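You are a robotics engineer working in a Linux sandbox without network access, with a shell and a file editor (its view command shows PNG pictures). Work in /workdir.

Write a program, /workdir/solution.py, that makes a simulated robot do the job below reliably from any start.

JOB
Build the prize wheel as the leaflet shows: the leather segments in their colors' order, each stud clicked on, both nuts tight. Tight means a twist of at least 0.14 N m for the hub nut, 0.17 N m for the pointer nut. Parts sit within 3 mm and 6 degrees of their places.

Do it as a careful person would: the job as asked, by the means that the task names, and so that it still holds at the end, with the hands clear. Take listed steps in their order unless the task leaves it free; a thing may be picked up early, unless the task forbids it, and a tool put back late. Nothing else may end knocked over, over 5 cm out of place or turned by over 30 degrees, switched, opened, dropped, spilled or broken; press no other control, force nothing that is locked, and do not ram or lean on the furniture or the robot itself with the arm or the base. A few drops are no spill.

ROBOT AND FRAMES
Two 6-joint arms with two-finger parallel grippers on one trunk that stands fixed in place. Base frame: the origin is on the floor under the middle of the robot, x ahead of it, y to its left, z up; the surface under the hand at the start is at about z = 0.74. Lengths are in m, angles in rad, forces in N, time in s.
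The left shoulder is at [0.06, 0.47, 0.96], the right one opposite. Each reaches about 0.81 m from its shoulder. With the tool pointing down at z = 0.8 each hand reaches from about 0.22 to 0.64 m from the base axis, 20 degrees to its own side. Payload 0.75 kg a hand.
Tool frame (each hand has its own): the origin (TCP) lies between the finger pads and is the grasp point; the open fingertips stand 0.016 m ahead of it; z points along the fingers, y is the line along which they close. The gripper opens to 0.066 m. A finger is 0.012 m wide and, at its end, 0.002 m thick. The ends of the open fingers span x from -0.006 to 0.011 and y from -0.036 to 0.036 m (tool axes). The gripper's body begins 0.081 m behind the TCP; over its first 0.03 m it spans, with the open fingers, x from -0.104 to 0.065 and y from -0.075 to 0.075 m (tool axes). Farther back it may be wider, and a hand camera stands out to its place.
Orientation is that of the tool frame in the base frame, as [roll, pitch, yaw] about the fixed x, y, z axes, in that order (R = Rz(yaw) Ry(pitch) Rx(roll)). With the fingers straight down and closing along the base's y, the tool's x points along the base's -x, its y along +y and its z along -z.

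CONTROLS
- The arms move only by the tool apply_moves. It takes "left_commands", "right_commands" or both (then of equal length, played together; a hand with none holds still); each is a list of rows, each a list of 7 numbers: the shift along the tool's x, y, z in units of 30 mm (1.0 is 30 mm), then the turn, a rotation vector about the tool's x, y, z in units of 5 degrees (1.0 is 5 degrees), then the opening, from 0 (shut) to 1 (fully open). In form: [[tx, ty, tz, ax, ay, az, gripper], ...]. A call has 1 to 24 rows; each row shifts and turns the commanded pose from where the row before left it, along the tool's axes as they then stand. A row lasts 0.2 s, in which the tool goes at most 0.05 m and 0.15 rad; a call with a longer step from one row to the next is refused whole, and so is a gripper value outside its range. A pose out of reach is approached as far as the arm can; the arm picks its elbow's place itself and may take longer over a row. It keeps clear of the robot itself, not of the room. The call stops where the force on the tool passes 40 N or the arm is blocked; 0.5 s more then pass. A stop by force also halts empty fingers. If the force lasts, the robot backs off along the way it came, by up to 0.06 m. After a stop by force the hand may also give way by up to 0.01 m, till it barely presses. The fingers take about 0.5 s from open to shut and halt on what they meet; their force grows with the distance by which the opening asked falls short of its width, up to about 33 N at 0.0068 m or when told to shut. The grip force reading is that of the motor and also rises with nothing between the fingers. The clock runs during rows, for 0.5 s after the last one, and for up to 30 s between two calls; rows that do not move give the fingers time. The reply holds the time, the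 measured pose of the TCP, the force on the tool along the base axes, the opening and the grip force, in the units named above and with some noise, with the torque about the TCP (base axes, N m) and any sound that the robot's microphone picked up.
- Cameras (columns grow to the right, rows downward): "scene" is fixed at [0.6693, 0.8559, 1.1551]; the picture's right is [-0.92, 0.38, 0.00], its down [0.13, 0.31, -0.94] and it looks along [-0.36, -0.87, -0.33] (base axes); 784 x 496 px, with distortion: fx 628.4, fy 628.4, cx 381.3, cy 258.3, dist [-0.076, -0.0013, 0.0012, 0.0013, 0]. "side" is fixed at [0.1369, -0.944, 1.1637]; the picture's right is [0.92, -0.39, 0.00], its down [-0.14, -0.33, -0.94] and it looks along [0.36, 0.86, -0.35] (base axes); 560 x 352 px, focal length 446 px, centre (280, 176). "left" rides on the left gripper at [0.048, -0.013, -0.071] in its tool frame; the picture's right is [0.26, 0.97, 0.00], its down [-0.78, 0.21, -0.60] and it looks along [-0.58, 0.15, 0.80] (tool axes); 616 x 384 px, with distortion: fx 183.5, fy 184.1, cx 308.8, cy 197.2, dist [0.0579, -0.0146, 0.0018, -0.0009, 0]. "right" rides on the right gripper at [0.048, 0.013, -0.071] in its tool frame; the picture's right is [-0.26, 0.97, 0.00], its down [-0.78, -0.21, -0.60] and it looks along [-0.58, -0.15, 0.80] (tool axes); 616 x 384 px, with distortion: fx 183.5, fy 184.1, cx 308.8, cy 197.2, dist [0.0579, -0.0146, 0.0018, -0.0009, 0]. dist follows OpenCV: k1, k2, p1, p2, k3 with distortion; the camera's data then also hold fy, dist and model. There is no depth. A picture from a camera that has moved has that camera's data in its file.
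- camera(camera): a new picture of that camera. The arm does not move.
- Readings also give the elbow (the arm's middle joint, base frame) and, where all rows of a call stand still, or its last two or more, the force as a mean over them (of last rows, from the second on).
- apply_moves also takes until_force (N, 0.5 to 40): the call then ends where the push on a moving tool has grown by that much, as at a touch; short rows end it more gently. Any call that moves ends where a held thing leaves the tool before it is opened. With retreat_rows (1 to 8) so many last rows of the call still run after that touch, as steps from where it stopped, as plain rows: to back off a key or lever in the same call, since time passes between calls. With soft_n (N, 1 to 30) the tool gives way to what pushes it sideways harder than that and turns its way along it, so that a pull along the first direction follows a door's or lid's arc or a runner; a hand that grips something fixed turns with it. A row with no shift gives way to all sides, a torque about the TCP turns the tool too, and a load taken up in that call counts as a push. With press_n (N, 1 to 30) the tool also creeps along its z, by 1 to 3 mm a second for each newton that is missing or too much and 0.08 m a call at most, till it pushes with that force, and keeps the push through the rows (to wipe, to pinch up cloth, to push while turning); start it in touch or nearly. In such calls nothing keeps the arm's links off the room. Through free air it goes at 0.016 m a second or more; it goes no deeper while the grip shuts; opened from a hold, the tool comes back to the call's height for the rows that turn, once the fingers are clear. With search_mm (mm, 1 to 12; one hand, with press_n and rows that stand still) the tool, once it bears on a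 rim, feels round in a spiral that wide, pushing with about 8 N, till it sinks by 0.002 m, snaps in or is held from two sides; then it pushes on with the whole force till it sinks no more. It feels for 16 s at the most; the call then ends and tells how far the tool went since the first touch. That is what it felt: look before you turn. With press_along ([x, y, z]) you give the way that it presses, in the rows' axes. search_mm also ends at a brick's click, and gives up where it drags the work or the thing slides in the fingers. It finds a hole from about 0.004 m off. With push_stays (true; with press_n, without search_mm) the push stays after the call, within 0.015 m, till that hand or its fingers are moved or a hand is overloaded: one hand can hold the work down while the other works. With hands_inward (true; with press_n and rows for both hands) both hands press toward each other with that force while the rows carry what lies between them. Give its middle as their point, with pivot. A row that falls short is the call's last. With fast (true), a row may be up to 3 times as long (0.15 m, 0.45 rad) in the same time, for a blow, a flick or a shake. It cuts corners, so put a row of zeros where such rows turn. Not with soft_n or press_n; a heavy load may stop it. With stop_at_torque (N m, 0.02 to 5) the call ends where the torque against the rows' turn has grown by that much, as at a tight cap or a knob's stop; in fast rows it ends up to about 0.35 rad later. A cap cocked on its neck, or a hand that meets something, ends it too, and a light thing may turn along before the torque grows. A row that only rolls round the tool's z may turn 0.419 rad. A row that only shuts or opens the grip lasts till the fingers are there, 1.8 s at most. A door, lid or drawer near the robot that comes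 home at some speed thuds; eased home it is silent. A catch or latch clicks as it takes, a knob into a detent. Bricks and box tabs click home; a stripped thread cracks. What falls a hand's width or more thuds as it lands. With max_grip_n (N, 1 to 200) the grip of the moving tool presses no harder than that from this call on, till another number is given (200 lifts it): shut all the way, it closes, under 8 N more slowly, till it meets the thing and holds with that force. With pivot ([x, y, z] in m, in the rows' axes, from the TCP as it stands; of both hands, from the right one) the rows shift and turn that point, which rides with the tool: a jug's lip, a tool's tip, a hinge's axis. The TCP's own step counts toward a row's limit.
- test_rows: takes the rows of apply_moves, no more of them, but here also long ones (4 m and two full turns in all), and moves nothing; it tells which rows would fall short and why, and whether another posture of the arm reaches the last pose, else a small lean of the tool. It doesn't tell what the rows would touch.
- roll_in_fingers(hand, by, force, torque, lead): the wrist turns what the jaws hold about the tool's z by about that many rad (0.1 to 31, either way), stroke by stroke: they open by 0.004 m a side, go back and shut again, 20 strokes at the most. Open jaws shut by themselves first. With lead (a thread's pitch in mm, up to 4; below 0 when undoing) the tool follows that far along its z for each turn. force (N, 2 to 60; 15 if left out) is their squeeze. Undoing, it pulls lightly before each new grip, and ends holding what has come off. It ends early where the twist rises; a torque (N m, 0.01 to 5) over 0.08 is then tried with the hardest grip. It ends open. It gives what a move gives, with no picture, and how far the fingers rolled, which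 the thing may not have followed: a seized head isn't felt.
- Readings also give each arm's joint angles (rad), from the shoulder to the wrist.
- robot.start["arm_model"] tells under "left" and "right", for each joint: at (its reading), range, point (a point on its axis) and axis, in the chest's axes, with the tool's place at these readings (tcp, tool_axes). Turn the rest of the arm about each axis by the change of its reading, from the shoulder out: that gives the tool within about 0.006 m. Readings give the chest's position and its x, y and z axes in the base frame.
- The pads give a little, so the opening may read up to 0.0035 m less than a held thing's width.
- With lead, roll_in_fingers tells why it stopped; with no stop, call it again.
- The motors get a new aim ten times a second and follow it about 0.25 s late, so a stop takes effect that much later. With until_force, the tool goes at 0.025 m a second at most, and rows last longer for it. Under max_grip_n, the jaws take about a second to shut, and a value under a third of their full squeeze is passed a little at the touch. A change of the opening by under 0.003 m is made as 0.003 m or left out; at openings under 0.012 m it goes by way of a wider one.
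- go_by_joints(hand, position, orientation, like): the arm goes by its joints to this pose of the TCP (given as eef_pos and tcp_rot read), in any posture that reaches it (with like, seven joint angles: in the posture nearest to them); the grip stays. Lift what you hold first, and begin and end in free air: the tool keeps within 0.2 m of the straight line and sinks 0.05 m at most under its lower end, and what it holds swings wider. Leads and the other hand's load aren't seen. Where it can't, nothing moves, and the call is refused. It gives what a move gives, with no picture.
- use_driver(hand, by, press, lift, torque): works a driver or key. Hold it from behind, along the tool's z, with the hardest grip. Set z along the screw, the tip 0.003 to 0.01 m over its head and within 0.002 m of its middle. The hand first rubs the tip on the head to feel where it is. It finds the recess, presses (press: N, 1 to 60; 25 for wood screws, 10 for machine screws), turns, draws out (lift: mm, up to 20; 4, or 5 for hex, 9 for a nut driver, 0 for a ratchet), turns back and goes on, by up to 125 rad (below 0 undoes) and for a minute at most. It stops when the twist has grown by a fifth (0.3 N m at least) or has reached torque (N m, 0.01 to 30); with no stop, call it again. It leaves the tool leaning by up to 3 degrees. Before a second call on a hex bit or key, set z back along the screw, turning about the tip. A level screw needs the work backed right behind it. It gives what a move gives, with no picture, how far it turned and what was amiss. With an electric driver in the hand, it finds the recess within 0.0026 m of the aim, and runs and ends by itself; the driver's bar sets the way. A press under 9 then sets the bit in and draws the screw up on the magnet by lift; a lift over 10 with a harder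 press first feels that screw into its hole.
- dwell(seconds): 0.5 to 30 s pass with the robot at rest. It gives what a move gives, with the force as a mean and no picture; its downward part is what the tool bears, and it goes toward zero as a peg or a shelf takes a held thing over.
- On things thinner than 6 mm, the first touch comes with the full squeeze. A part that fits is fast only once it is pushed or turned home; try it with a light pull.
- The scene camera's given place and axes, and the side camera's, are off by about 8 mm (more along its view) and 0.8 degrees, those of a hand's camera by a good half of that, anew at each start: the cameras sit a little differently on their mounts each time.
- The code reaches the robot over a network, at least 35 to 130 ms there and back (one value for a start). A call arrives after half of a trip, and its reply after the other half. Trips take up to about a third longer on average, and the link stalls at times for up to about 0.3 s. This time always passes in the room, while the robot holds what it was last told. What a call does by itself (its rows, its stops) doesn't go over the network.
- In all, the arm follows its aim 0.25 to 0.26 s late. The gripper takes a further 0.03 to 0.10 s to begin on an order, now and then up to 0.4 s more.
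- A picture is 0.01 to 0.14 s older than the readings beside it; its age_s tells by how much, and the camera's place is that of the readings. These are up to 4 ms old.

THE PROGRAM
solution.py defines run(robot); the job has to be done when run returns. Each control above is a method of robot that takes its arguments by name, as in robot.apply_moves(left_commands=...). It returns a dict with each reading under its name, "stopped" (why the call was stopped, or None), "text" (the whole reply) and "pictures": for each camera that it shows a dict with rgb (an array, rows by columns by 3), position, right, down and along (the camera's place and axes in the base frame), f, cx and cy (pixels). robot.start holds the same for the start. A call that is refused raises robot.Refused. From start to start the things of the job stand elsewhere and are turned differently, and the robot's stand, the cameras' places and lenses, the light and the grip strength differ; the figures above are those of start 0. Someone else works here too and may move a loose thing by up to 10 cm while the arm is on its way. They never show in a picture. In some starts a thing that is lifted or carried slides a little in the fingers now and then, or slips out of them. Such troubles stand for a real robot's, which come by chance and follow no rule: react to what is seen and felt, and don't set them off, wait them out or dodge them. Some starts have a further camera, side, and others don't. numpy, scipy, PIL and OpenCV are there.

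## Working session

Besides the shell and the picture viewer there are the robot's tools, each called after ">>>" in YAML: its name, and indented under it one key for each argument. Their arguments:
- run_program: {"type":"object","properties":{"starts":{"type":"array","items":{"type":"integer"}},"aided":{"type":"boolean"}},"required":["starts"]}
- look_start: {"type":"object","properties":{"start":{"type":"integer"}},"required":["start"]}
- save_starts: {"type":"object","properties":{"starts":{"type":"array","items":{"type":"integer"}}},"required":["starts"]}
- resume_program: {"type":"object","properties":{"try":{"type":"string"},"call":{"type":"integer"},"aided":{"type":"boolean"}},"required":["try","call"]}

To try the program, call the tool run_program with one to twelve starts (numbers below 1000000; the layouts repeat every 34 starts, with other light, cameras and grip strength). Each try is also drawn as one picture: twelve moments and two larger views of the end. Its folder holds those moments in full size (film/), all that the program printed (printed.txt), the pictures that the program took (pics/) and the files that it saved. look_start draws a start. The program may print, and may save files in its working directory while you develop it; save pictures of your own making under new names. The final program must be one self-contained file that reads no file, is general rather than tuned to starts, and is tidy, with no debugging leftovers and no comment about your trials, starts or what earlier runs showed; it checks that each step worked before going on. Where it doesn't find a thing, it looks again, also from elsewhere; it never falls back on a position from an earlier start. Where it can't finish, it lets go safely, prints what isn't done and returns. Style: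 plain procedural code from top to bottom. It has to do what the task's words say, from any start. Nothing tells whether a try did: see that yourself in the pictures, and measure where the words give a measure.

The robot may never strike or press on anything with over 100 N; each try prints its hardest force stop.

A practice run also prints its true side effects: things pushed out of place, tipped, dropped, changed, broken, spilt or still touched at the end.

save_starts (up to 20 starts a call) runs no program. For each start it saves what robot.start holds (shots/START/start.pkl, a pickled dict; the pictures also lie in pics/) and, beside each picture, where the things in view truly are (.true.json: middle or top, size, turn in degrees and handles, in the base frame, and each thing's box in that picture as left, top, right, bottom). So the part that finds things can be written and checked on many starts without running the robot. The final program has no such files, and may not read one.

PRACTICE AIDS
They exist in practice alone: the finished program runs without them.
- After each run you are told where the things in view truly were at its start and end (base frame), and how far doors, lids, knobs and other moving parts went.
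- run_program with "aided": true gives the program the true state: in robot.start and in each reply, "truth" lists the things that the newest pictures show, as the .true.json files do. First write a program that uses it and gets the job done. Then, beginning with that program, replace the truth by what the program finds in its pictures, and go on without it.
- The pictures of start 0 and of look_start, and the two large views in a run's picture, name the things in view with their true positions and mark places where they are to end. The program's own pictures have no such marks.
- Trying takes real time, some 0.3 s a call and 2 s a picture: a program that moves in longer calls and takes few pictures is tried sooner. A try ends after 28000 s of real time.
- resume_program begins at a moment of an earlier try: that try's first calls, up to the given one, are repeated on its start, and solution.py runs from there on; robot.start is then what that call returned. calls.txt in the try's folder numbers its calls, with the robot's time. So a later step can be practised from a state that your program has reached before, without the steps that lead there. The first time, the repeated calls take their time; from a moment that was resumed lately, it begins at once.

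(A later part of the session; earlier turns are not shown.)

```bash
cd /workdir; for s in 204 205 206 207 208 209 210 211 212 213 214 215; do echo "== $s"; grep -E "TROUBLE|missing|RIGHT|RELAY|DRAG|not found|tighten|PLAN .* None|thud|crack|stopped" runs/028_start$s/log.txt | cut -c1-220 | head -40; done
```

```text
== 204
[34 61] missing [] [array([ 5.142, -0.012, -0.032], dtype=float32), array([ 5.188, -0.037, -0.07 ], dtype=float32)]
[370 583]    REPLY apply_moves {} ['stops so far: 1, the hardest at 40 N', 'stopped in row 1 (left hand): the force on the tool passed its limit at 40 N (the readings are from after the stop); the commanded pose is now t
[370 583] TROUBLE the left arm was stopped: stopped in row 1 (left hand): the force on the tool passed its limit at 40 N (the readings are from after the stop); the commanded pose is now the measured one
[606 1008] DRAG right 0 [-0.04 -0.13  0.  ]
[693 1121] TROUBLE the stud 2 was not heard to click
[784 1222] TROUBLE the stud 6 was not heard to click
[784 1222] PLAN cover None
[784 1222] RELAY cover left 0 0.7136682419492474 [ 0.36  -0.01   0.752]
[831 1290] TROUBLE the cover has slid in the fingers
[985 1522] TROUBLE the cover does not find its pin
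[1105 1692] PLAN hub nut None
[1105 1692] RELAY hub nut left 0 0.746954404013221 [ 0.35  -0.01   0.752]
[1217 1989]    REPLY apply_moves {'stop_at_torque': 0.06} ['stops so far: 1, the hardest at 40 N', 'stopped in row 3 (right hand): the torque grew by the amount asked; the commanded pose is now the measured one']
[1227 2004] tighten [0.29 0.33] 0.03646979468998385 0.0287
[1259 2044] PLAN arrow None
[1259 2044] RELAY arrow left 30 3.8125745813956904 [ 0.382 -0.041  0.752]
[1314 2130] PLAN pointer nut None
[1314 2130] RELAY pointer nut left 0 0.829615166187565 [ 0.35  -0.01   0.752]
[1407 2316] tighten [ 0.01  0.02 -0.04  0.02  0.01 -0.04  0.06  0.01] 0.23489214910241205 0.0228
[1442 2391] tighten [0.03 0.03 0.   0.03 0.02 0.01 0.01 0.01] 0.2361508720814094 0.0228
[1466 2436] tighten [0.13 0.13 0.17 0.23 0.28 0.35] 0.17250000477791022 0.0224
== 205
[34 57] missing [] [array([ 5.018, -0.063, -0.06 ], dtype=float32), array([ 5.188, -0.073, -0.057], dtype=float32)]
[490 729] TROUBLE the stud 4 does not find its pin
[532 785] RELAY stud 5 left 0 3.5918871874299394 [0.3   0.02  0.752]
[605 938] RIGHT stud 6 left 5.5829415141396925 25.027509175982154
[615 950] TROUBLE the fingers missed the stud 6
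[625 973] RIGHT stud 6 left 5.643755775086887 25.01655279038493
[635 987] TROUBLE the fingers missed the stud 6
[645 1009] RIGHT stud 6 left 3.8737254492760456 15.005911836745288
[671 1052] RIGHT stud 6 left 13.989522002380196 94.99880741074094
[697 1115] RIGHT stud 6 left 4.1507499612806535 15.015343751044172
[762 1250] DRAG right -5 [-0.04 -0.09  0.  ]
[886 1421] PLAN hub nut None
[886 1421] RELAY hub nut left 0 0.4575856201233551 [0.32  0.01  0.752]
[983 1669]    REPLY apply_moves {'stop_at_torque': 0.06} ['stopped in row 16 (right hand): the torque grew by the amount asked; the commanded pose is now the measured one']
[995 1684] tighten [0.15 0.11 0.24 0.32] 0.1048501475920629 0.0282
[1024 1717] PLAN arrow None
[1024 1717] RELAY arrow left 10 1.5960698365076982 [ 0.352 -0.021  0.752]
[1078 1798] PLAN pointer nut None
[1078 1798] RELAY pointer nut left 0 0.5832826015063908 [0.32  0.01  0.752]
[1188 2031] tighten [-0.03  0.01  0.02  0.01  0.    0.02  0.    0.01] 0.2357245670989141 0.0228
[1210 2073] tighten [0.24 0.28 0.23 0.34 0.31] 0.1373002929212529 0.0228
== 206
[34 59] missing [] [array([ 4.976, -0.07 , -0.103], dtype=float32), array([ 4.988, -0.037, -0.116], dtype=float32)]
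[154 231] PLAN red None
[301 434] PLAN yellow None
[301 434] TROUBLE the yellow is out of reach
[308 453] PLAN yellow None
[308 453] TROUBLE the yellow is out of reach
[314 468] PLAN yellow None
[314 468] TROUBLE the yellow is out of reach
[320 483] PLAN yellow None
[320 483] TROUBLE the yellow is out of reach
[326 499] PLAN yellow None
[326 499] TROUBLE the yellow is out of reach
== 207
[34 59] missing [] [array([ 5.054, -0.077, -0.082], dtype=float32), array([ 5.14 , -0.074, -0.078], dtype=float32)]
[273 410] PLAN yellow None
[285 433] PLAN yellow None
[287 439] TROUBLE the yellow is not where it was
[293 452] PLAN yellow None
[295 458] TROUBLE the yellow is not where it was
[300 470] PLAN yellow None
[302 475] TROUBLE the yellow is not where it was
[307 488] PLAN yellow None
[323 516] TROUBLE the yellow cannot be gripped as planned
[329 530] PLAN yellow None
[341 553] PLAN yellow None
[575 973] RIGHT stud 6 left 6.125766331823535 24.998895250110426
[643 1111] DRAG right 20 [-0.04 -0.24  0.  ]
[720 1205] PLAN cover None
[720 1205] RELAY cover left 5 1.5701464020858042 [ 0.37  -0.02   0.752]
[779 1288] PLAN hub nut None
[779 1288] RELAY hub nut left 0 1.4742865381614327 [ 0.36  -0.01   0.752]
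[885 1542]    REPLY apply_moves {'stop_at_torque': 0.06} ['stopped in row 13 (right hand): the torque grew by the amount asked; the commanded pose is now the measured one']
[898 1556] tighten [0.2  0.24 0.13 0.35 0.45] 0.1317683275509863 0.0288
[902 1560] PLAN post None
[902 1560] RELAY post left 5 1.127451479056193 [ 0.36  -0.01   0.752]
[963 1642] PLAN arrow None
[963 1642] RELAY arrow left 5 1.9628065853160461 [0.348 0.011 0.752]
[1019 1727] PLAN pointer nut None
[1019 1727] RELAY pointer nut left 0 1.0821524252502819 [ 0.35  -0.01   0.752]
[1132 1972] tighten [0.07 0.06 0.07 0.08 0.1  0.03 0.08 0.06 0.06 0.07 0.04] 0.32711945932972003 0.0225
[1160 2022] tighten [0.18 0.24 0.2  0.1  0.2  0.2  0.12 0.16 0.22 0.18 0.3  0.32] 0.3476281099877169 0.0223
== 208
[34 57] missing [] [array([ 4.911, -0.057, -0.05 ], dtype=float32), array([ 5.022, -0.046, -0.045], dtype=float32)]
[153 228] PLAN red None
[538 770] TROUBLE the stud 3 does not find its pin
[636 965] RIGHT stud 5 left 4.4413785025137305 20.036620462281856
[756 1207] DRAG right 5 [-0.04 -0.15  0.  ]
[830 1292] RELAY cover left 5 1.245119149086558 [ 0.37  -0.02   0.752]
[937 1439] PLAN hub nut None
[937 1439] RELAY hub nut left 0 0.8887546529071202 [ 0.36  -0.01   0.752]
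[1062 1737]    REPLY apply_moves {'stop_at_torque': 0.06} ['stopped in row 3 (right hand): the torque grew by the amount asked; the commanded pose is now the measured one']
[1072 1749] tighten [0.4  0.46] 0.03386205333989567 0.028
[1103 1795] PLAN arrow None
[1103 1795] RELAY arrow left 15 2.2627709068123174 [ 0.372 -0.031  0.752]
[1162 1886] PLAN pointer nut None
[1162 1886] RELAY pointer nut left 0 1.1127219074709238 [ 0.36  -0.01   0.752]
[1280 2151]    REPLY apply_moves {'stop_at_torque': 0.06} ['stopped in row 3 (right hand): the torque grew by the amount asked; the commanded pose is now the measured one']
[1292 2165] tighten [0.24 0.13 0.29 0.31] 0.1048066463794782 0.0225
== 209
[34 59] missing ['yellow'] [array([ 5.1  , -0.05 , -0.076], dtype=float32), array([ 5.324, -0.064, -0.081], dtype=float32)]
[34 59] not found yellow 0
[34 59] not found yellow 1
[67 150] not found yellow 2
[100 210] not found yellow 3
== 210
[34 58] missing [] [array([ 4.965, -0.071, -0.057], dtype=float32), array([ 4.996, -0.06 , -0.062], dtype=float32)]
[313 450] RIGHT stud 2 left 14.072807425550973 95.00072292987063
[317 471] TROUBLE the stud 2 cannot be gripped as planned
[326 495] RIGHT stud 2 left 14.22396775775537 94.99393157801534
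[355 555] RIGHT stud 2 left 3.211619923061927 10.01314865934868
[419 662] RIGHT stud 3 left 3.6186222451347163 10.013321712601353
[482 774] RIGHT stud 4 left 14.000843944946155 94.9977453162761
[510 831] RIGHT stud 4 left 3.12238861133519 9.98853982482461
[538 880] RIGHT stud 4 left 3.1238904236152614 9.990953019545506
[608 1002] not found stud 5 0
[632 1070] not found stud 5 1
[673 1154] TROUBLE the stud 5 cannot be set upright
[682 1181] TROUBLE the stud 5 cannot be set upright
[691 1208] TROUBLE the stud 5 cannot be set upright
[700 1234] RIGHT stud 5 right 4.732457429595116 15.01067619572916
[712 1259] TROUBLE the fingers missed the stud 5
[721 1278] not found stud 5 0
[728 1298] not found stud 5 1
[780 1413] not found stud 5 2
[831 1521] not found stud 5 3
[831 1521] TROUBLE the stud 5 is not to be found
== 211
[34 56] missing [] [array([ 4.988,  0.023, -0.068], dtype=float32), array([ 4.992, -0.031, -0.085], dtype=float32)]
[612 951]    REPLY apply_moves {} ['heard: thud']
[619 964] RIGHT stud 6 left 3.4551860451131677 15.003183631949462
[684 1089] DRAG right -5 [-0.04 -0.09  0.  ]
[790 1226] TROUBLE the stud 4 was not heard to click
[814 1254]    REPLY apply_moves {} ['stops so far: 1, the hardest at 40 N', 'stopped in row 2 (right hand): the force on the tool passed its limit at 40 N (the readings are from after the stop); the commanded pose is now
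[814 1254] TROUBLE the right arm was stopped: stopped in row 2 (right hand): the force on the tool passed its limit at 40 N (the readings are from after the stop); the commanded pose is now the measured one
[896 1390] PLAN hub nut None
[896 1390] RELAY hub nut left 0 0.497233307908133 [0.32  0.01  0.752]
[991 1646]    REPLY apply_moves {'stop_at_torque': 0.06} ['stops so far: 1, the hardest at 40 N', 'stopped in row 14 (right hand): the torque grew by the amount asked; the commanded pose is now the measured one']
[1004 1661] tighten [0.19 0.22 0.21 0.23 0.25] 0.13835625397009277 0.0283
[1030 1691] PLAN arrow None
[1043 1717] PLAN arrow None
[1043 1717] RELAY arrow left 5 1.1961302670046465 [0.328 0.021 0.752]
[1121 1838] PLAN pointer nut None
[1121 1838] RELAY pointer nut left 0 0.31339364457109964 [0.31  0.02  0.752]
[1232 2076] tighten [ 0.05  0.06  0.06  0.03  0.01  0.03  0.02  0.08  0.04  0.09  0.06 -0.02 -0.03 -0.02] 0.4134367879570355 0.0229
[1271 2134] tighten [0.16 0.14 0.17 0.18 0.21 0.25 0.2  0.19 0.25 0.19 0.21 0.19 0.17 0.15 0.13 0.18 0.12 0.11 0.06 0.1  0.06 0.06 0.15 0.12] 0.712210601285929 0.0224
[1281 2154]    REPLY apply_moves {'stop_at_torque': 0.06} ['stops so far: 1, the hardest at 40 N', 'stopped in row 19 (right hand): the held thing left the tool; the commanded pose is now the measured one']
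[1281 2154] TROUBLE the right arm was stopped: stopped in row 19 (right hand): the held thing left the tool; the commanded pose is now the measured one
[1284 2157] TROUBLE the pointer nut is not where it was
[1290 2171] not found pointer nut 0
[1297 2190] not found pointer nut 1
[1350 2306] not found pointer nut 2
[1402 2415] not found pointer nut 3
[1402 2415] TROUBLE the pointer nut is not to be found
[1409 2437] not found pointer nut 0
[1416 2456] not found pointer nut 1
[1469 2573] not found pointer nut 2
[1521 2681] not found pointer nut 3
[1521 2681] TROUBLE the pointer nut is not to be found
[1528 2703] not found pointer nut 0
[1535 2723] not found pointer nut 1
[1588 2838] not found pointer nut 2
[1640 2947] not found pointer nut 3
[1640 2947] TROUBLE the pointer nut is not to be found
== 212
[34 58] missing ['yellow'] [array([ 4.992, -0.046, -0.073], dtype=float32), array([ 5.271, -0.024, -0.044], dtype=float32)]
[34 58] not found yellow 0
[34 58] not found yellow 1
[511 824] RELAY stud 5 left -5 3.451549567477243 [0.34  0.    0.752]
[569 972] RELAY stud 6 left -5 3.3263460822361437 [0.34  0.    0.752]
[626 1100] DRAG right 0 [-0.04 -0.15  0.  ]
[705 1187] PLAN cover None
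[705 1187] RELAY cover left 5 1.538200268283751 [ 0.37  -0.02   0.752]
[787 1298] PLAN hub nut None
[787 1298] RELAY hub nut left 0 1.2204616768556913 [ 0.36  -0.01   0.752]
[886 1547]    REPLY apply_moves {'stop_at_torque': 0.06} ['stopped in row 11 (right hand): the torque grew by the amount asked; the commanded pose is now the measured one']
[899 1561] tighten [0.12 0.17 0.2  0.23 0.34] 0.1378727622510475 0.0281
[927 1591] PLAN arrow None
[927 1591] RELAY arrow left 35 4.129333713222008 [ 0.402 -0.051  0.752]
[995 1692] PLAN pointer nut None
[995 1692] RELAY pointer nut left 0 0.9833504563697604 [ 0.36  -0.01   0.752]
[1088 1891]    REPLY apply_moves {'stop_at_torque': 0.06} ['stopped in row 3 (right hand): the torque grew by the amount asked; the commanded pose is now the measured one']
[1104 1908] tighten [0.08 0.04 0.08 0.06 0.04 0.07 0.04 0.04] 0.23696095918805182 0.0223
[1133 1953] tighten [ 0.06 -0.03  0.08  0.04 -0.    0.1   0.06  0.02  0.06  0.04] 0.29375911439858693 0.0226
[1161 2000] tighten [ 0.2   0.22  0.16  0.08  0.11  0.08  0.01  0.01  0.02 -0.04] 0.29599933285397717 0.0223
[1168 2017]    REPLY apply_moves {'stop_at_torque': 0.06} ['stopped in row 15 (right hand): the held thing left the tool; the commanded pose is now the measured one']
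[1168 2017] TROUBLE the right arm was stopped: stopped in row 15 (right hand): the held thing left the tool; the commanded pose is now the measured one
[1171 2022] TROUBLE the pointer nut is not where it was
[1177 2036] not found pointer nut 0
[1191 2074] not found pointer nut 1
[1244 2193] not found pointer nut 2
[1296 2302] not found pointer nut 3
[1296 2302] TROUBLE the pointer nut is not to be found
[1303 2324] not found pointer nut 0
[1317 2364] not found pointer nut 1
[1370 2482] not found pointer nut 2
[1422 2590] not found pointer nut 3
[1422 2590] TROUBLE the pointer nut is not to be found
[1429 2613] not found pointer nut 0
[1443 2652] not found pointer nut 1
[1496 2770] not found pointer nut 2
[1548 2878] not found pointer nut 3
[1548 2878] TROUBLE the pointer nut is not to be found
== 213
[34 59] missing [] [array([ 4.931, -0.06 , -0.075], dtype=float32), array([ 5.034, -0.05 , -0.074], dtype=float32)]
[34 59] DRAG right 0 [-0.05  0.    0.  ]
[49 107] DRAG right 0 [-0.03  0.01  0.  ]
[843 1307]    REPLY apply_moves {} ['stopped in row 2 (right hand): the held thing left the tool; the commanded pose is now the measured one']
[843 1307] TROUBLE the right arm was stopped: stopped in row 2 (right hand): the held thing left the tool; the commanded pose is now the measured one
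[988 1527] TROUBLE the cover does not find its pin
[1064 1629] PLAN hub nut None
[1064 1629] RELAY hub nut left 0 1.6285655384808055 [0.35  0.    0.752]
[1170 1895]    REPLY apply_moves {'stop_at_torque': 0.06} ['stopped in row 4 (right hand): the torque grew by the amount asked; the commanded pose is now the measured one']
[1181 1908] tighten [0.14 0.18 0.25 0.27] 0.10681308299983328 0.0281
[1223 1958] PLAN arrow None
[1273 2045] PLAN pointer nut None
[1273 2045] RELAY pointer nut left 15 1.7628429795497669 [0.31  0.02  0.752]
[1401 2325] tighten [0.05 0.07 0.12 0.21 0.15 0.2  0.18 0.24 0.22 0.3  0.28] 0.31349070598565243 0.0224
== 214
[34 59] missing [] [array([ 4.962, -0.046, -0.047], dtype=float32), array([ 4.949, -0.041, -0.015], dtype=float32)]
[432 668] RIGHT stud 4 left 3.5666391775261523 15.007684367118152
[566 931] RELAY stud 6 left 0 3.2917569695240436 [0.34  0.    0.752]
[607 1007] DRAG right 5 [-0.04 -0.16  0.  ]
[685 1093] PLAN cover None
[685 1093] RELAY cover left 5 1.2597766128020274 [ 0.37  -0.02   0.752]
[755 1186] PLAN hub nut None
[755 1186] RELAY hub nut left 0 0.912439191373025 [ 0.36  -0.01   0.752]
[861 1440]    REPLY apply_moves {'stop_at_torque': 0.06} ['stopped in row 12 (right hand): the torque grew by the amount asked; the commanded pose is now the measured one']
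[871 1452] tighten [0.26 0.26] 0.0485992294907307 0.0288
[901 1493] PLAN arrow None
[901 1493] RELAY arrow left 20 2.6821371642781426 [0.348 0.011 0.752]
[914 1513]    REPLY apply_moves {} ['stopped in row 5 (left hand): the held thing left the tool; the commanded pose is now the measured one']
[914 1513] TROUBLE the left arm was stopped: stopped in row 5 (left hand): the held thing left the tool; the commanded pose is now the measured one
[919 1523] not found arrow 0
[932 1556] PLAN arrow None
[932 1556] RELAY arrow left 15 2.808562542720065 [0.348 0.011 0.752]
[989 1643] PLAN pointer nut None
[989 1643] RELAY pointer nut left 0 1.0779325110851725 [ 0.36  -0.01   0.752]
[1120 1926] tighten [0.15 0.23 0.26 0.25 0.21 0.25 0.19 0.15 0.15 0.17 0.08 0.1  0.03 0.06 0.17 0.24 0.27 0.35] 0.5315411066170613 0.0223
== 215
[34 61] missing [] [array([ 5.034, -0.051, -0.107], dtype=float32), array([ 5.174, -0.078, -0.119], dtype=float32)]
[34 61] DRAG right 15 [-0.04  0.03  0.  ]
[61 128] TROUBLE the fingers missed the bush
[67 141] not found bush 0
[80 176] not found bush 1
[118 259] not found bush 2
[156 335] not found bush 3
[156 335] TROUBLE the bush is not to be found
[162 350] not found bush 0
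[175 385] not found bush 1
[213 466] not found bush 2
[251 544] not found bush 3
[251 544] TROUBLE the bush is not to be found
[257 558] not found bush 0
[270 594] not found bush 1
[308 676] not found bush 2
[346 754] not found bush 3
[346 754] TROUBLE the bush is not to be found
[352 768] not found bush 0
[365 803] not found bush 1
[403 885] not found bush 2
[441 962] not found bush 3
[441 962] TROUBLE the bush is not to be found
```

```bash
cd /workdir; grep -n "" runs/028_start204/log.txt | sed -n '/STATE black call/,/STATE stud 1 call/p' | cut -c1-200
```

```text
134:[236 357] STATE black call 236
135:[236 357] PLAN yellow ('right', -35, 0, np.float64(4.8))
136:[239 366] look yell+95 mat+96
137:[241 368] look yell+91
138:[244 370] grasp yellow [ 0.3  0.3 -0.4 -0.2  0.1 -0. ]
139:[247 373] look yell+89
140:[247 373] held 0.0547 [-0.4  1.  -0.7  0.5 -0.9  0.3]
141:[247 373] STATE yellow_held call 247
142:[251 387] look yell+78 plin+91 disc+71 blue+88 crea+82 red+67 gree?83 blac+86
143:[253 388] look yell+80 plin+87 disc+65 blue+74 crea+76 red+71 gree?83 blac+66
144:[256 391] ready [-0.3  0.3 25.9 -0.4 -0.3 -0.4]
145:[257 392] touch [-1.4  1.8 20.7  0.  -0.1  0.3]
146:[258 393] bear [-3.4  2.1 18.3  0.3  0.8 -0.1] [4.5 9.6 7. ]
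147:[259 395] lower [ 1.3  5.7 17.9  1.6 -0.9  0.2] [-0.2  3.4 15.6]
148:[260 398] stir [-2.1  3.4 18.4  0.9  0.1 -0.1] [ -7.4 -12.3   6.7]
149:[261 399] lower [-0.3  5.2 17.7  1.7 -0.1 -0.5] [-1.9 -2.3 18.7]
150:[262 403] stir [-3.9  3.2 18.2  1.2  1.  -0.3] [ -5.9 -10.4   8. ]
151:[263 404] lower [-1.6  4.9 17.7  2.7  0.7 -1.2] [ 0.  -0.1 23.7]
152:[264 407] stir [-5.3  3.3 18.   2.1  1.9 -1.4] [ -5.4 -10.8  15.3]
153:[268 411] look plin+85 disc+55 blue+77 crea+82 red+62 gree?83 blac+56 yell+59
154:[268 411] LEFT yellow [ 0.6  0.8  2.1  0.3  0.2 -0. ] T:[-2.  2. 19.] y84 t14 z[0.804, 0.843]
155:[268 411] STATE yellow call 268
156:[273 427] look mat+98
157:[275 433] look mat+69
158:[278 440] look mat+96
159:[278 440] match stud 1 1.02 lean 0 [ 0. -2.  0.]
160:[278 440]   track True 0.99
161:[278 440]   track True 1.00
162:[278 440]   track True 0.94
163:[278 440] located stud 1 [0.342 0.094 0.76 ] lean 0 T:far
164:[278 440] PLAN stud 1 ('left', 10, 0, np.float64(1.83))
165:[280 452] look stud1+99 mat+75
166:[282 454] look stud1+99
167:[284 456] grasp stud 1 [-0.8 -0.1 -0.8 -0.1  0.  -0. ]
168:[287 458] look stud1+99
169:[287 458] held 0.0139 [ 0.4 -0.  -0.7 -0.2 -0.5 -0. ]
170:[287 458] STATE stud 1_held call 287
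171:[289 462] look stud1+93 plin+84 disc+60 blue?77 crea+88 red?62 gree+84 blac+83 yell-54
172:[291 463] look stud1+93 plin+86 disc+67 blue?77 crea+91 red?62 gree+89 blac+71 yell-51
173:[295 468] ready [-1.1  0.2 11.7 -0.   0.4 -0.1]
174:[296 469] touch [ 0.2 -0.4  7.1 -0.2 -0.1  0. ]
175:[297 470] bear [ 0.9  0.   3.6 -0.3 -0.3  0.1] [ 6.8 -9.7  3.7]
176:[298 471] lower [ 1.5  0.5 -0.9 -0.1 -0.2  0.3] [ 3.3 -4.1  3. ]
177:[302 474] look plin+83 disc+68 blue?77 crea+91 red+83 gree+80 blac+81 yell-52 stud1+77
178:[302 474] LEFT stud 1 [ 0.2 -0.1  0.1 -0.  -0.2  0. ] T:far
179:[302 474] STATE stud 1 call 302
```

```bash
cd /workdir; for s in 204 205 206 207 208 209 210 211 212 213 214 215; do echo "== $s"; grep -E "LEFT" runs/028_start$s/log.txt | sed -E 's/^\[([0-9]+) [0-9]+\] LEFT //' | cut -c1-110 | awk '{printf "%s\n",$0}' | sed -E 's/ +/ /g' ; done | head -150; cat t6.py t12.py t15.py
```

```text
== 204
bush [-0.2 -0.3 0.6 0.1 -0. -0. ] T:[ 5. 0. -0.] y126 t0 z[0.772, 0.788]
disc [-0.1 -0.2 0.7 0.1 -0. 0. ] T:[ 7. 1. -1.] y133 t0 z[0.788, 0.822]
blue [-0.3 -0.1 0.5 0.3 0.2 0. ] T:[ 6. 2. -1.] y-77 t0 z[0.796, 0.81]
cream [-0.6 0.9 0.2 -0.9 -0.4 -0. ] T:[ 5. 1. -1.] y-137 t0 z[0.796, 0.81]
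red [-1.2 0.8 2.1 -0.1 0. -0. ] T:[ 6. 2. -2.] y163 t0 z[0.796, 0.81]
green [ 0.3 0.5 2. 1.5 -0.2 0. ] T:[ 5. 1. -2.] y104 t0 z[0.796, 0.81]
black [-0.4 0.4 -0.1 -0.6 -0. -0. ] T:[ 7. 2. -0.] y145 t0 z[0.796, 0.81]
yellow [ 0.6 0.8 2.1 0.3 0.2 -0. ] T:[-2. 2. 19.] y84 t14 z[0.804, 0.843]
stud 1 [ 0.2 -0.1 0.1 -0. -0.2 0. ] T:far
stud 2 [ 0.4 -0. -0.1 -0.1 -0.1 -0. ] T:far
stud 3 [ 0.7 0. 0.5 -0.1 0. -0. ] T:[ 7. 2. -0.] y51 t0 z[0.811, 0.826]
stud 4 [ 0.2 -0. -0.2 -0. -0. -0. ] T:[7. 3. 0.] y-132 t0 z[0.811, 0.826]
stud 5 [ 0. 0. -0.4 -0. -0.2 0. ] T:[7. 2. 0.] y-124 t0 z[0.811, 0.827]
stud 6 [0. 0. 0. 0. 0. 0.] T:[ 2. 27. -10.] y-154 t7 z[0.799, 0.816]
cover [-0.1 0.6 0.7 -0.9 -1.7 -0. ] T:[6. 1. 1.] y-109 t3 z[0.811, 0.833]
hub nut [ 0.3 0.2 1.3 -0.1 0.1 -0. ] T:[ 7. 1. -22.] y134 t0 z[0.812, 0.83]
post [ 0.8 -0.3 -1.8 0.3 1. -0. ] T:[8. 2. 1.] y-87 t0 z[0.772, 0.832]
arrow [-1.6 -0. 0.6 0.8 0.5 0. ] T:[ 9. 2. -2.] y-87 t5 z[0.828, 0.844]
pointer nut [-1.6 -0.4 -1.3 0.1 -0.6 -0. ] T:[-16. 1. -13.] y-88 t0 z[0.832, 0.842]
== 205
bush [ 0.2 -0.1 -0.4 -0.8 -0.7 0. ] T:[-10. -1. 0.] y-105 t0 z[0.772, 0.788]
disc [-0.2 -0. 0.6 0. 0. -0. ] T:[-9. -1. -1.] y133 t0 z[0.788, 0.822]
blue [-0.4 0.2 -0.4 0.4 0.4 0. ] T:[-10. -1. 0.] y-77 t0 z[0.796, 0.81]
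cream [-0.5 0.1 0.3 -1. -0.4 -0. ] T:[-11. -0. -0.] y-139 t0 z[0.796, 0.81]
red [-0.2 0.1 -0. -0.7 -0.5 0. ] T:[-10. -1. -0.] y160 t0 z[0.796, 0.81]
green [-0.3 1. -0.5 -0.7 0.8 -0. ] T:[-8. -1. 0.] y100 t0 z[0.796, 0.81]
black [-1.3 0.2 -0.8 -0.5 1.1 -0. ] T:[-10. -1. 1.] y83 t0 z[0.796, 0.81]
yellow [-0.6 1.7 0.6 -1. -0.3 -0. ] T:[-10. -2. -1.] y24 t0 z[0.796, 0.81]
stud 1 [ 0.8 0.2 0.2 0.1 -0. 0. ] T:[-12. -2. 1.] y-69 t0 z[0.811, 0.826]
stud 2 [ 0.5 -0.2 0.4 -0.4 0.4 0. ] T:far
stud 3 [-0.4 -0.4 -0.4 -0.3 0.1 0. ] T:far
stud 4 [ 0.3 -0.2 0.3 0. -0.1 0. ] T:[-9. -1. -0.] y-1 t0 z[0.811, 0.826]
stud 5 [ 0.3 -1.5 0.5 -0.2 -0. 0. ] T:[-10. -2. 1.] y-162 t0 z[0.811, 0.826]
stud 6 [-0.3 0.2 0.4 0. -0. 0. ] T:[-9. -1. -0.] y5 t0 z[0.811, 0.826]
cover [ 0.1 -0.2 -1.1 -0.1 -0.1 -0. ] T:[-10. 0. 1.] y-12 t0 z[0.812, 0.83]
hub nut [-0.4 -1.2 0.2 0.3 0.1 -0. ] T:[-11. -1. -22.] y-156 t0 z[0.812, 0.83]
post [ 0.3 1.4 -2.2 -1.4 -0.4 -0. ] T:[-10. -3. 2.] y-176 t0 z[0.772, 0.832]
arrow [-0.9 -0.2 1.1 0.9 0.5 0. ] T:[-9. -2. -3.] y-86 t5 z[0.828, 0.844]
pointer nut [-0.5 -1. -1. 0.5 -0.5 -0. ] T:far
== 206
bush [ 0.4 -0.2 -0.4 -0.7 -1.1 0. ] T:[-4. -2. 1.] y-110 t0 z[0.772, 0.788]
disc [ 0.2 0.3 0.4 -0.2 0. -0. ] T:[-3. -3. -0.] y-114 t0 z[0.788, 0.822]
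blue [-1.3 -1.1 1.9 0.6 0.3 0. ] T:[-3. -3. -2.] y-144 t0 z[0.796, 0.81]
cream [-0. 0.3 0.3 1.9 -0.4 -0. ] T:[-3. -2. -0.] y-130 t0 z[0.796, 0.81]
red [-0.9 -0.9 0.3 0.4 1.1 0. ] T:[-4. -2. -0.] y-118 t0 z[0.796, 0.81]
green [-0.8 0.6 -1.3 1.5 -0. 0. ] T:[-3. -1. 1.] y-176 t0 z[0.796, 0.81]
black [-0.4 -0.2 0.3 -0.8 -0.4 0. ] T:[-3. -2. -0.] y-133 t0 z[0.796, 0.81]
== 207
bush [ 0.4 -0.3 -0.4 -0.3 -1. -0. ] T:[ 1. -1. 1.] y-107 t0 z[0.772, 0.788]
disc [-0.1 -0.7 0.3 0.1 -0.1 0. ] T:[ 2. -1. -0.] y-6 t0 z[0.788, 0.822]
blue [-1.1 0.6 -3.1 0.6 -0.6 -0. ] T:[ 4. -2. 3.] y-156 t0 z[0.796, 0.81]
cream [-0.7 1. 0. -1. 0.3 0. ] T:[ 2. -2. -0.] y-142 t0 z[0.796, 0.81]
red [-0.4 -0.4 0.1 -0.2 -0.2 -0. ] T:[ 2. -2. -0.] y-115 t0 z[0.796, 0.81]
green [-1.4 0.3 0.2 -0.4 0.4 -0. ] T:[ 2. -2. -1.] y-175 t0 z[0.796, 0.81]
black [-1.5 -0.2 -0. 0.1 -0. -0. ] T:[ 1. -2. -0.] y-131 t0 z[0.796, 0.81]
yellow [-1.7 -0.2 -0.1 -1.2 -0.1 0. ] T:[ 4. -3. -0.] y169 t0 z[0.796, 0.81]
stud 1 [ 0.4 -0.1 0.7 -0. -0.1 -0. ] T:[ 3. -3. -0.] y137 t0 z[0.811, 0.826]
stud 2 [-0. 0.1 -0.4 -0.1 -0.2 0. ] T:far
stud 3 [-0.1 -0.4 0. -0. -0. -0. ] T:far
stud 4 [ 0.5 0.2 0.4 0.1 -0.1 0. ] T:[ 2. -3. 0.] y169 t0 z[0.811, 0.826]
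stud 5 [ 0. -0.8 1.8 -0. 0.1 -0. ] T:[ 3. -3. -1.] y95 t0 z[0.811, 0.826]
stud 6 [ 0.8 -0.4 0.8 -0.5 0.1 -0. ] T:[ 4. -3. -0.] y69 t0 z[0.811, 0.826]
cover [ 0.6 0.3 -1.3 -0.4 0.2 0. ] T:[ 2. -2. 1.] y-35 t0 z[0.812, 0.83]
hub nut [-0.3 -0.3 0.7 0. 0. -0. ] T:[ 3. -1. -22.] y70 t0 z[0.812, 0.83]
post [ 0.5 0.2 -1.6 0.1 0.5 0. ] T:[ 3. -2. 1.] y-88 t0 z[0.772, 0.832]
arrow [-0.8 0.4 1.3 1. 0.7 -0. ] T:[ 4. -2. -3.] y-88 t5 z[0.828, 0.844]
pointer nut [-0.6 -0.6 -0.8 0.2 -0.5 0. ] T:[-20. -2. -13.] y-89 t0 z[0.832, 0.842]
== 208
bush [ 0. -0.4 0.3 0.1 0.1 0. ] T:[-3. 1. -0.] y54 t0 z[0.772, 0.788]
disc [-0.2 -0.3 0.6 0. -0.2 -0. ] T:[-2. -0. -1.] y-30 t0 z[0.788, 0.822]
blue [-0.6 -0.2 -0.8 0.3 -0.9 0. ] T:[-1. 2. 1.] y-62 t0 z[0.796, 0.81]
cream [ 0.9 1.3 -0.1 -1.2 -0.1 0. ] T:[-3. 2. -0.] y-123 t0 z[0.796, 0.81]
red [-1. 1.3 0.6 -1.1 -0.3 0. ] T:[-2. 2. -1.] y175 t0 z[0.796, 0.81]
green [-1.4 0.2 0.6 0.6 0.1 -0. ] T:[-2. 1. -1.] y115 t0 z[0.796, 0.81]
black [-0.4 1.2 1.6 -1.5 -0.5 -0. ] T:[-1. 2. -2.] y157 t0 z[0.796, 0.81]
yellow [-1.1 0.2 0.5 -0.8 -0.4 -0. ] T:[-2. 2. -0.] y157 t0 z[0.796, 0.81]
stud 1 [ 0.2 0.9 0.1 -0.1 0.1 0. ] T:far
stud 2 [ 0.2 -1.2 0.9 0.2 -0.2 -0. ] T:far
stud 3 [0.2 0.4 1. 0.1 0.2 0. ] T:[-3. 1. 0.] y99 t0 z[0.811, 0.826]
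stud 4 [-0.5 -0.5 0.5 0.2 -0.2 -0. ] T:[-2. 0. 1.] y-80 t0 z[0.811, 0.826]
stud 5 [ 0.3 -0. 1.4 -0. 0.1 -0. ] T:[-2. -0. -1.] y-80 t0 z[0.811, 0.826]
stud 6 [ 0.6 0.3 0.6 -0.3 0.2 0. ] T:[-3. 0. -0.] y12 t0 z[0.811, 0.826]
cover [-0.2 0.3 0.4 0.4 -0.5 0. ] T:[-3. 1. -0.] y2 t0 z[0.812, 0.83]
hub nut [-0.3 0.1 0.5 -0.1 -0. -0. ] T:[ -3. 2. -22.] y134 t0 z[0.812, 0.83]
post [ 0.2 -0.3 -0.8 0.1 -0.3 -0. ] T:[-3. 1. 1.] y-179 t0 z[0.772, 0.832]
arrow [-0.3 0.1 1.2 0.4 0.6 0. ] T:[-3. 0. -2.] y-89 t5 z[0.828, 0.844]
pointer nut [-3.2 -1.3 0.1 0.7 -1.1 0. ] T:[-25. 0. -13.] y-89 t0 z[0.832, 0.842]
== 209
== 210
bush [ 0.1 -0. -0.1 -0.1 -1.1 -0. ] T:[-10. -6. 0.] y-140 t0 z[0.772, 0.788]
disc [-0.1 -0.3 0.8 0.1 -0. -0. ] T:[-11. -5. -1.] y-41 t0 z[0.788, 0.822]
blue [-1.3 0.5 0. 0.2 0.2 0. ] T:[-10. -5. -0.] y-71 t0 z[0.796, 0.81]
cream [-0.5 -0.6 0.4 1.2 0.4 -0. ] T:[-9. -6. -0.] y-131 t0 z[0.796, 0.81]
red [-0.4 -0.3 0.4 -0.7 -0.4 -0. ] T:[-9. -5. 0.] y168 t0 z[0.796, 0.81]
green [-0.8 0.3 0.8 0.1 0.2 -0. ] T:[-9. -6. -0.] y108 t0 z[0.796, 0.81]
black [-1. -0.2 0.1 -0.4 -0.2 -0. ] T:[-10. -5. 0.] y164 t0 z[0.796, 0.81]
yellow [-1.1 -0.1 0.2 -0.9 -0.6 -0. ] T:[-9. -6. 1.] y163 t0 z[0.796, 0.81]
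stud 1 [ 0.5 -0.4 0.5 -0. 0.2 0. ] T:far
stud 2 [0. 0. 0.4 0.1 0.1 0. ] T:[-10. -5. 0.] y122 t0 z[0.811, 0.826]
stud 3 [ 0.4 -0.1 0. -0.1 -0.1 0. ] T:[-11. -7. 1.] y-30 t0 z[0.811, 0.826]
stud 4 [ 0.7 -0.3 1.2 0.3 -0. 0. ] T:far
== 211
bush [-0.1 -0.6 -0. -0.9 -1. 0. ] T:[-7. 1. 0.] y146 t0 z[0.772, 0.788]
disc [-0.6 0.1 0.8 -0. -0.1 0. ] T:[-7. 1. -1.] y-30 t0 z[0.788, 0.822]
blue [-0.4 -0. 0. 0.5 0.2 0. ] T:[-6. 3. 0.] y-60 t0 z[0.796, 0.81]
cream [-0.4 0.4 0.2 -1. -0.4 -0. ] T:[-6. 2. -0.] y-121 t0 z[0.796, 0.81]
red [0. 0. 0. 0. 0. 0.] T:[-4. -6. 21.] y-179 t15 z[0.804, 0.845]
green [ 0.4 0.6 -6.3 -1.6 0.3 -0. ] T:[-3. -0. 6.] y113 t0 z[0.796, 0.81]
black [-0.2 0.1 -1.4 -0.7 -0.7 -0. ] T:[-4. 4. 1.] y127 t0 z[0.796, 0.81]
yellow [ 0.1 -0.3 0.1 -1.8 -0. -0. ] T:[-7. 1. -0.] y110 t0 z[0.796, 0.81]
stud 1 [ 0.5 0.3 -0.1 -0. -0.1 -0. ] T:far
stud 2 [ 0.6 0.3 -0.1 -0.4 0.2 -0. ] T:far
stud 3 [ 0.6 -0.8 -0. -0.1 -0. -0. ] T:[-7. 2. 0.] y14 t0 z[0.811, 0.826]
stud 4 [0. 0. 0. 0. 0. 0.] T:[-12. 0. -1.] y67 t0 z[0.81, 0.825]
stud 5 [0. 0. 0. 0. 0. 0.] T:far
stud 6 [ 0.6 -0.4 -1. 0.1 -0.3 0. ] T:[-6. 1. 1.] y-69 t0 z[0.811, 0.826]
cover [-0.3 -0.2 -0.6 0.6 0.3 -0. ] T:[-6. 3. 4.] y-6 t10 z[0.809, 0.839]
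hub nut [ 0.8 0.3 -0.4 -0.2 0.2 0. ] T:[ -5. 1. -21.] y-99 t0 z[0.812, 0.83]
post [ 0. 0.6 -1.7 -0.2 -0.2 -0. ] T:[-7. 2. 2.] y-177 t0 z[0.772, 0.832]
arrow [-2.8 0.7 1.9 0.8 -0.4 -0. ] T:[-4. 2. 0.] y-88 t5 z[0.832, 0.848]
== 212
bush [-0.7 0. 0.2 -0.7 -0.5 0. ] T:[-1. 1. 0.] y-91 t0 z[0.772, 0.788]
disc [ 0.2 -0.2 0.7 0. -0.2 -0. ] T:[-1. -0. -1.] y-133 t0 z[0.788, 0.822]
blue [-0.6 0. 0.2 0.2 0.7 -0. ] T:[ 0. 1. -0.] y-103 t0 z[0.796, 0.81]
cream [-0.3 -0.7 0.7 1.4 0.4 0. ] T:[-1. -0. -1.] y-164 t0 z[0.796, 0.81]
red [-0.2 0.3 0.6 -0.5 -0.1 0. ] T:[-0. 1. -1.] y137 t0 z[0.796, 0.81]
green [-0.4 -0.2 1. -1.1 -0.5 0. ] T:[-1. 0. -1.] y151 t0 z[0.796, 0.81]
black [-0.3 0.5 2. -1.1 -0.6 -0. ] T:[ 0. 2. -2.] y151 t0 z[0.796, 0.81]
yellow [-0.7 -0.5 0.9 -1.1 -0.3 0. ] T:[-1. 1. -1.] y149 t0 z[0.796, 0.81]
stud 1 [-0.8 0.4 0.9 -0. 0. -0. ] T:[-0. 1. -0.] y-33 t0 z[0.811, 0.826]
stud 2 [ 0.4 0.1 -0.1 -0.2 0.1 0. ] T:far
stud 3 [0. 0. 0. 0. 0. 0.] T:far
stud 4 [ 0.3 -0.1 0.6 0. -0.1 0. ] T:[-1. 2. 0.] y70 t0 z[0.811, 0.826]
stud 5 [ 0.3 -0.5 2. 0.1 0.1 0. ] T:[ 0. 2. -1.] y112 t0 z[0.811, 0.826]
stud 6 [ 0. -0.8 0.8 0.2 -0.1 0. ] T:[-0. 1. 0.] y-14 t0 z[0.811, 0.826]
cover [ 1.4 0.9 0.1 -0.6 0.5 -0. ] T:[0. 2. 0.] y129 t0 z[0.812, 0.83]
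hub nut [-0.2 -0.1 0.9 -0.2 0.1 0. ] T:[ 0. 3. -22.] y-76 t0 z[0.812, 0.83]
post [ 1.9 -0. -2.8 0.1 0.8 -0. ] T:[0. 3. 3.] y-2 t0 z[0.772, 0.832]
arrow [-1.1 0. 1.3 0.7 0.2 0. ] T:[ 1. 3. -3.] y-92 t5 z[0.828, 0.844]
== 213
bush [ 0.1 0.2 -0.1 0.8 -1. 0. ] T:[-6. 4. 0.] y-90 t0 z[0.772, 0.788]
disc [-0.5 -0.3 1.1 -0.1 0.1 0. ] T:[-5. 4. -1.] y132 t0 z[0.788, 0.822]
blue [ 0.2 -0.7 -1.5 -1.6 -0.6 0. ] T:[-5. 6. 2.] y-18 t0 z[0.796, 0.81]
cream [-0.5 0. 0.3 1.4 0.6 -0. ] T:[-4. 5. -0.] y-80 t0 z[0.796, 0.81]
red [ 0.1 1. -1.4 0.3 0.4 0. ] T:[-5. 7. 1.] y-140 t0 z[0.796, 0.81]
green [-0.6 0.3 -1.1 0.1 -0.3 -0. ] T:[-5. -0. 18.] y171 t38 z[0.782, 0.857]
black [-0.5 -0.3 -4.9 -0. 0.2 0. ] T:[-9. 3. 5.] y103 t0 z[0.796, 0.81]
yellow [-0.6 -1.7 3.5 -0.3 -0.6 0. ] T:[-3. 4. -4.] y43 t0 z[0.796, 0.81]
stud 1 [ 1.4 0.2 2.3 0.1 0.1 -0. ] T:far
from dev import *
D.robot=None
import glob
def show(path,k=2,crop=None):
    name,pic,truth=load_state(path);h=world.hands[name];v=make_view(h,pic);im=scene(v,k)
    return im if crop is None else im[crop[1]*k:crop[3]*k,crop[0]*k:crop[2]*k]
if __name__=='__main__':
    run=sys.argv[1]
    save('v/a.png',grid([show(f'runs/{run}/snap{int(n):03d}.pkl',2,(120,0,520,280)) for n in sys.argv[2:]],2))
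from dev import *
D.robot=None
def crop_on(path, name, k=5, half=45, draw=True, gamma=1):
    hn,pic,truth=load_state(path);h=world.hands[hn];v=make_view(h,pic);enter(v)
    t=world.things[name];ok=track(v,t);F=inverse(place(h.camera))@place(t)
    u=project(v,carry(F,t.shape.middle)).astype(int)
    im=overlay(v,[(t.shape,F)] if draw else [],k,others=blockers(v,[t]),gamma=gamma)
    im=np.pad(im,((half*k,half*k),(half*k,half*k),(0,0)))
    if not (0<=u[0]<616 and 0<=u[1]<384): return np.zeros((2*half*k,2*half*k,3),np.uint8)
    return im[u[1]*k:(u[1]+2*half)*k,u[0]*k:(u[0]+2*half)*k].copy()
if __name__=='__main__':
    run,name=sys.argv[1:3]
    ims=[crop_on(f'runs/{run}/snap{int(n):03d}.pkl',name,4,50,gamma=0.6) for n in sys.argv[3:]]
    save('v/a.png',grid(ims,4))
from dev import *
D.robot=None
from t12 import crop_on
run,name=sys.argv[1:3]
ims=[]
for f in sorted(glob.glob(f'runs/{run}/snap*.pkl')):
    hn,pic,truth=load_state(f);h=world.hands[hn]
    if D.base not in [int(a) for a in sys.argv[3:]]: continue
    v=make_view(h,pic);enter(v);t=world.things[name];F=inverse(place(h.camera))@place(t)
    u=project(v,carry(F,t.shape.middle)).astype(int);k,half=5,40
    im=overlay(v,[(t.shape,F)],k,others=blockers(v,[t]),gamma=0.8)
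    im=np.pad(im,((half*k,half*k),(half*k,half*k),(0,0)));ims.append(im[u[1]*k:(u[1]+2*half)*k,u[0]*k:(u[0]+2*half)*k].copy())
    print(f,D.base,middle(t),lean(place(t))/DEG,truth_line(['stud']) if 0 else '')
save('v/a.png',grid(ims,4))
```

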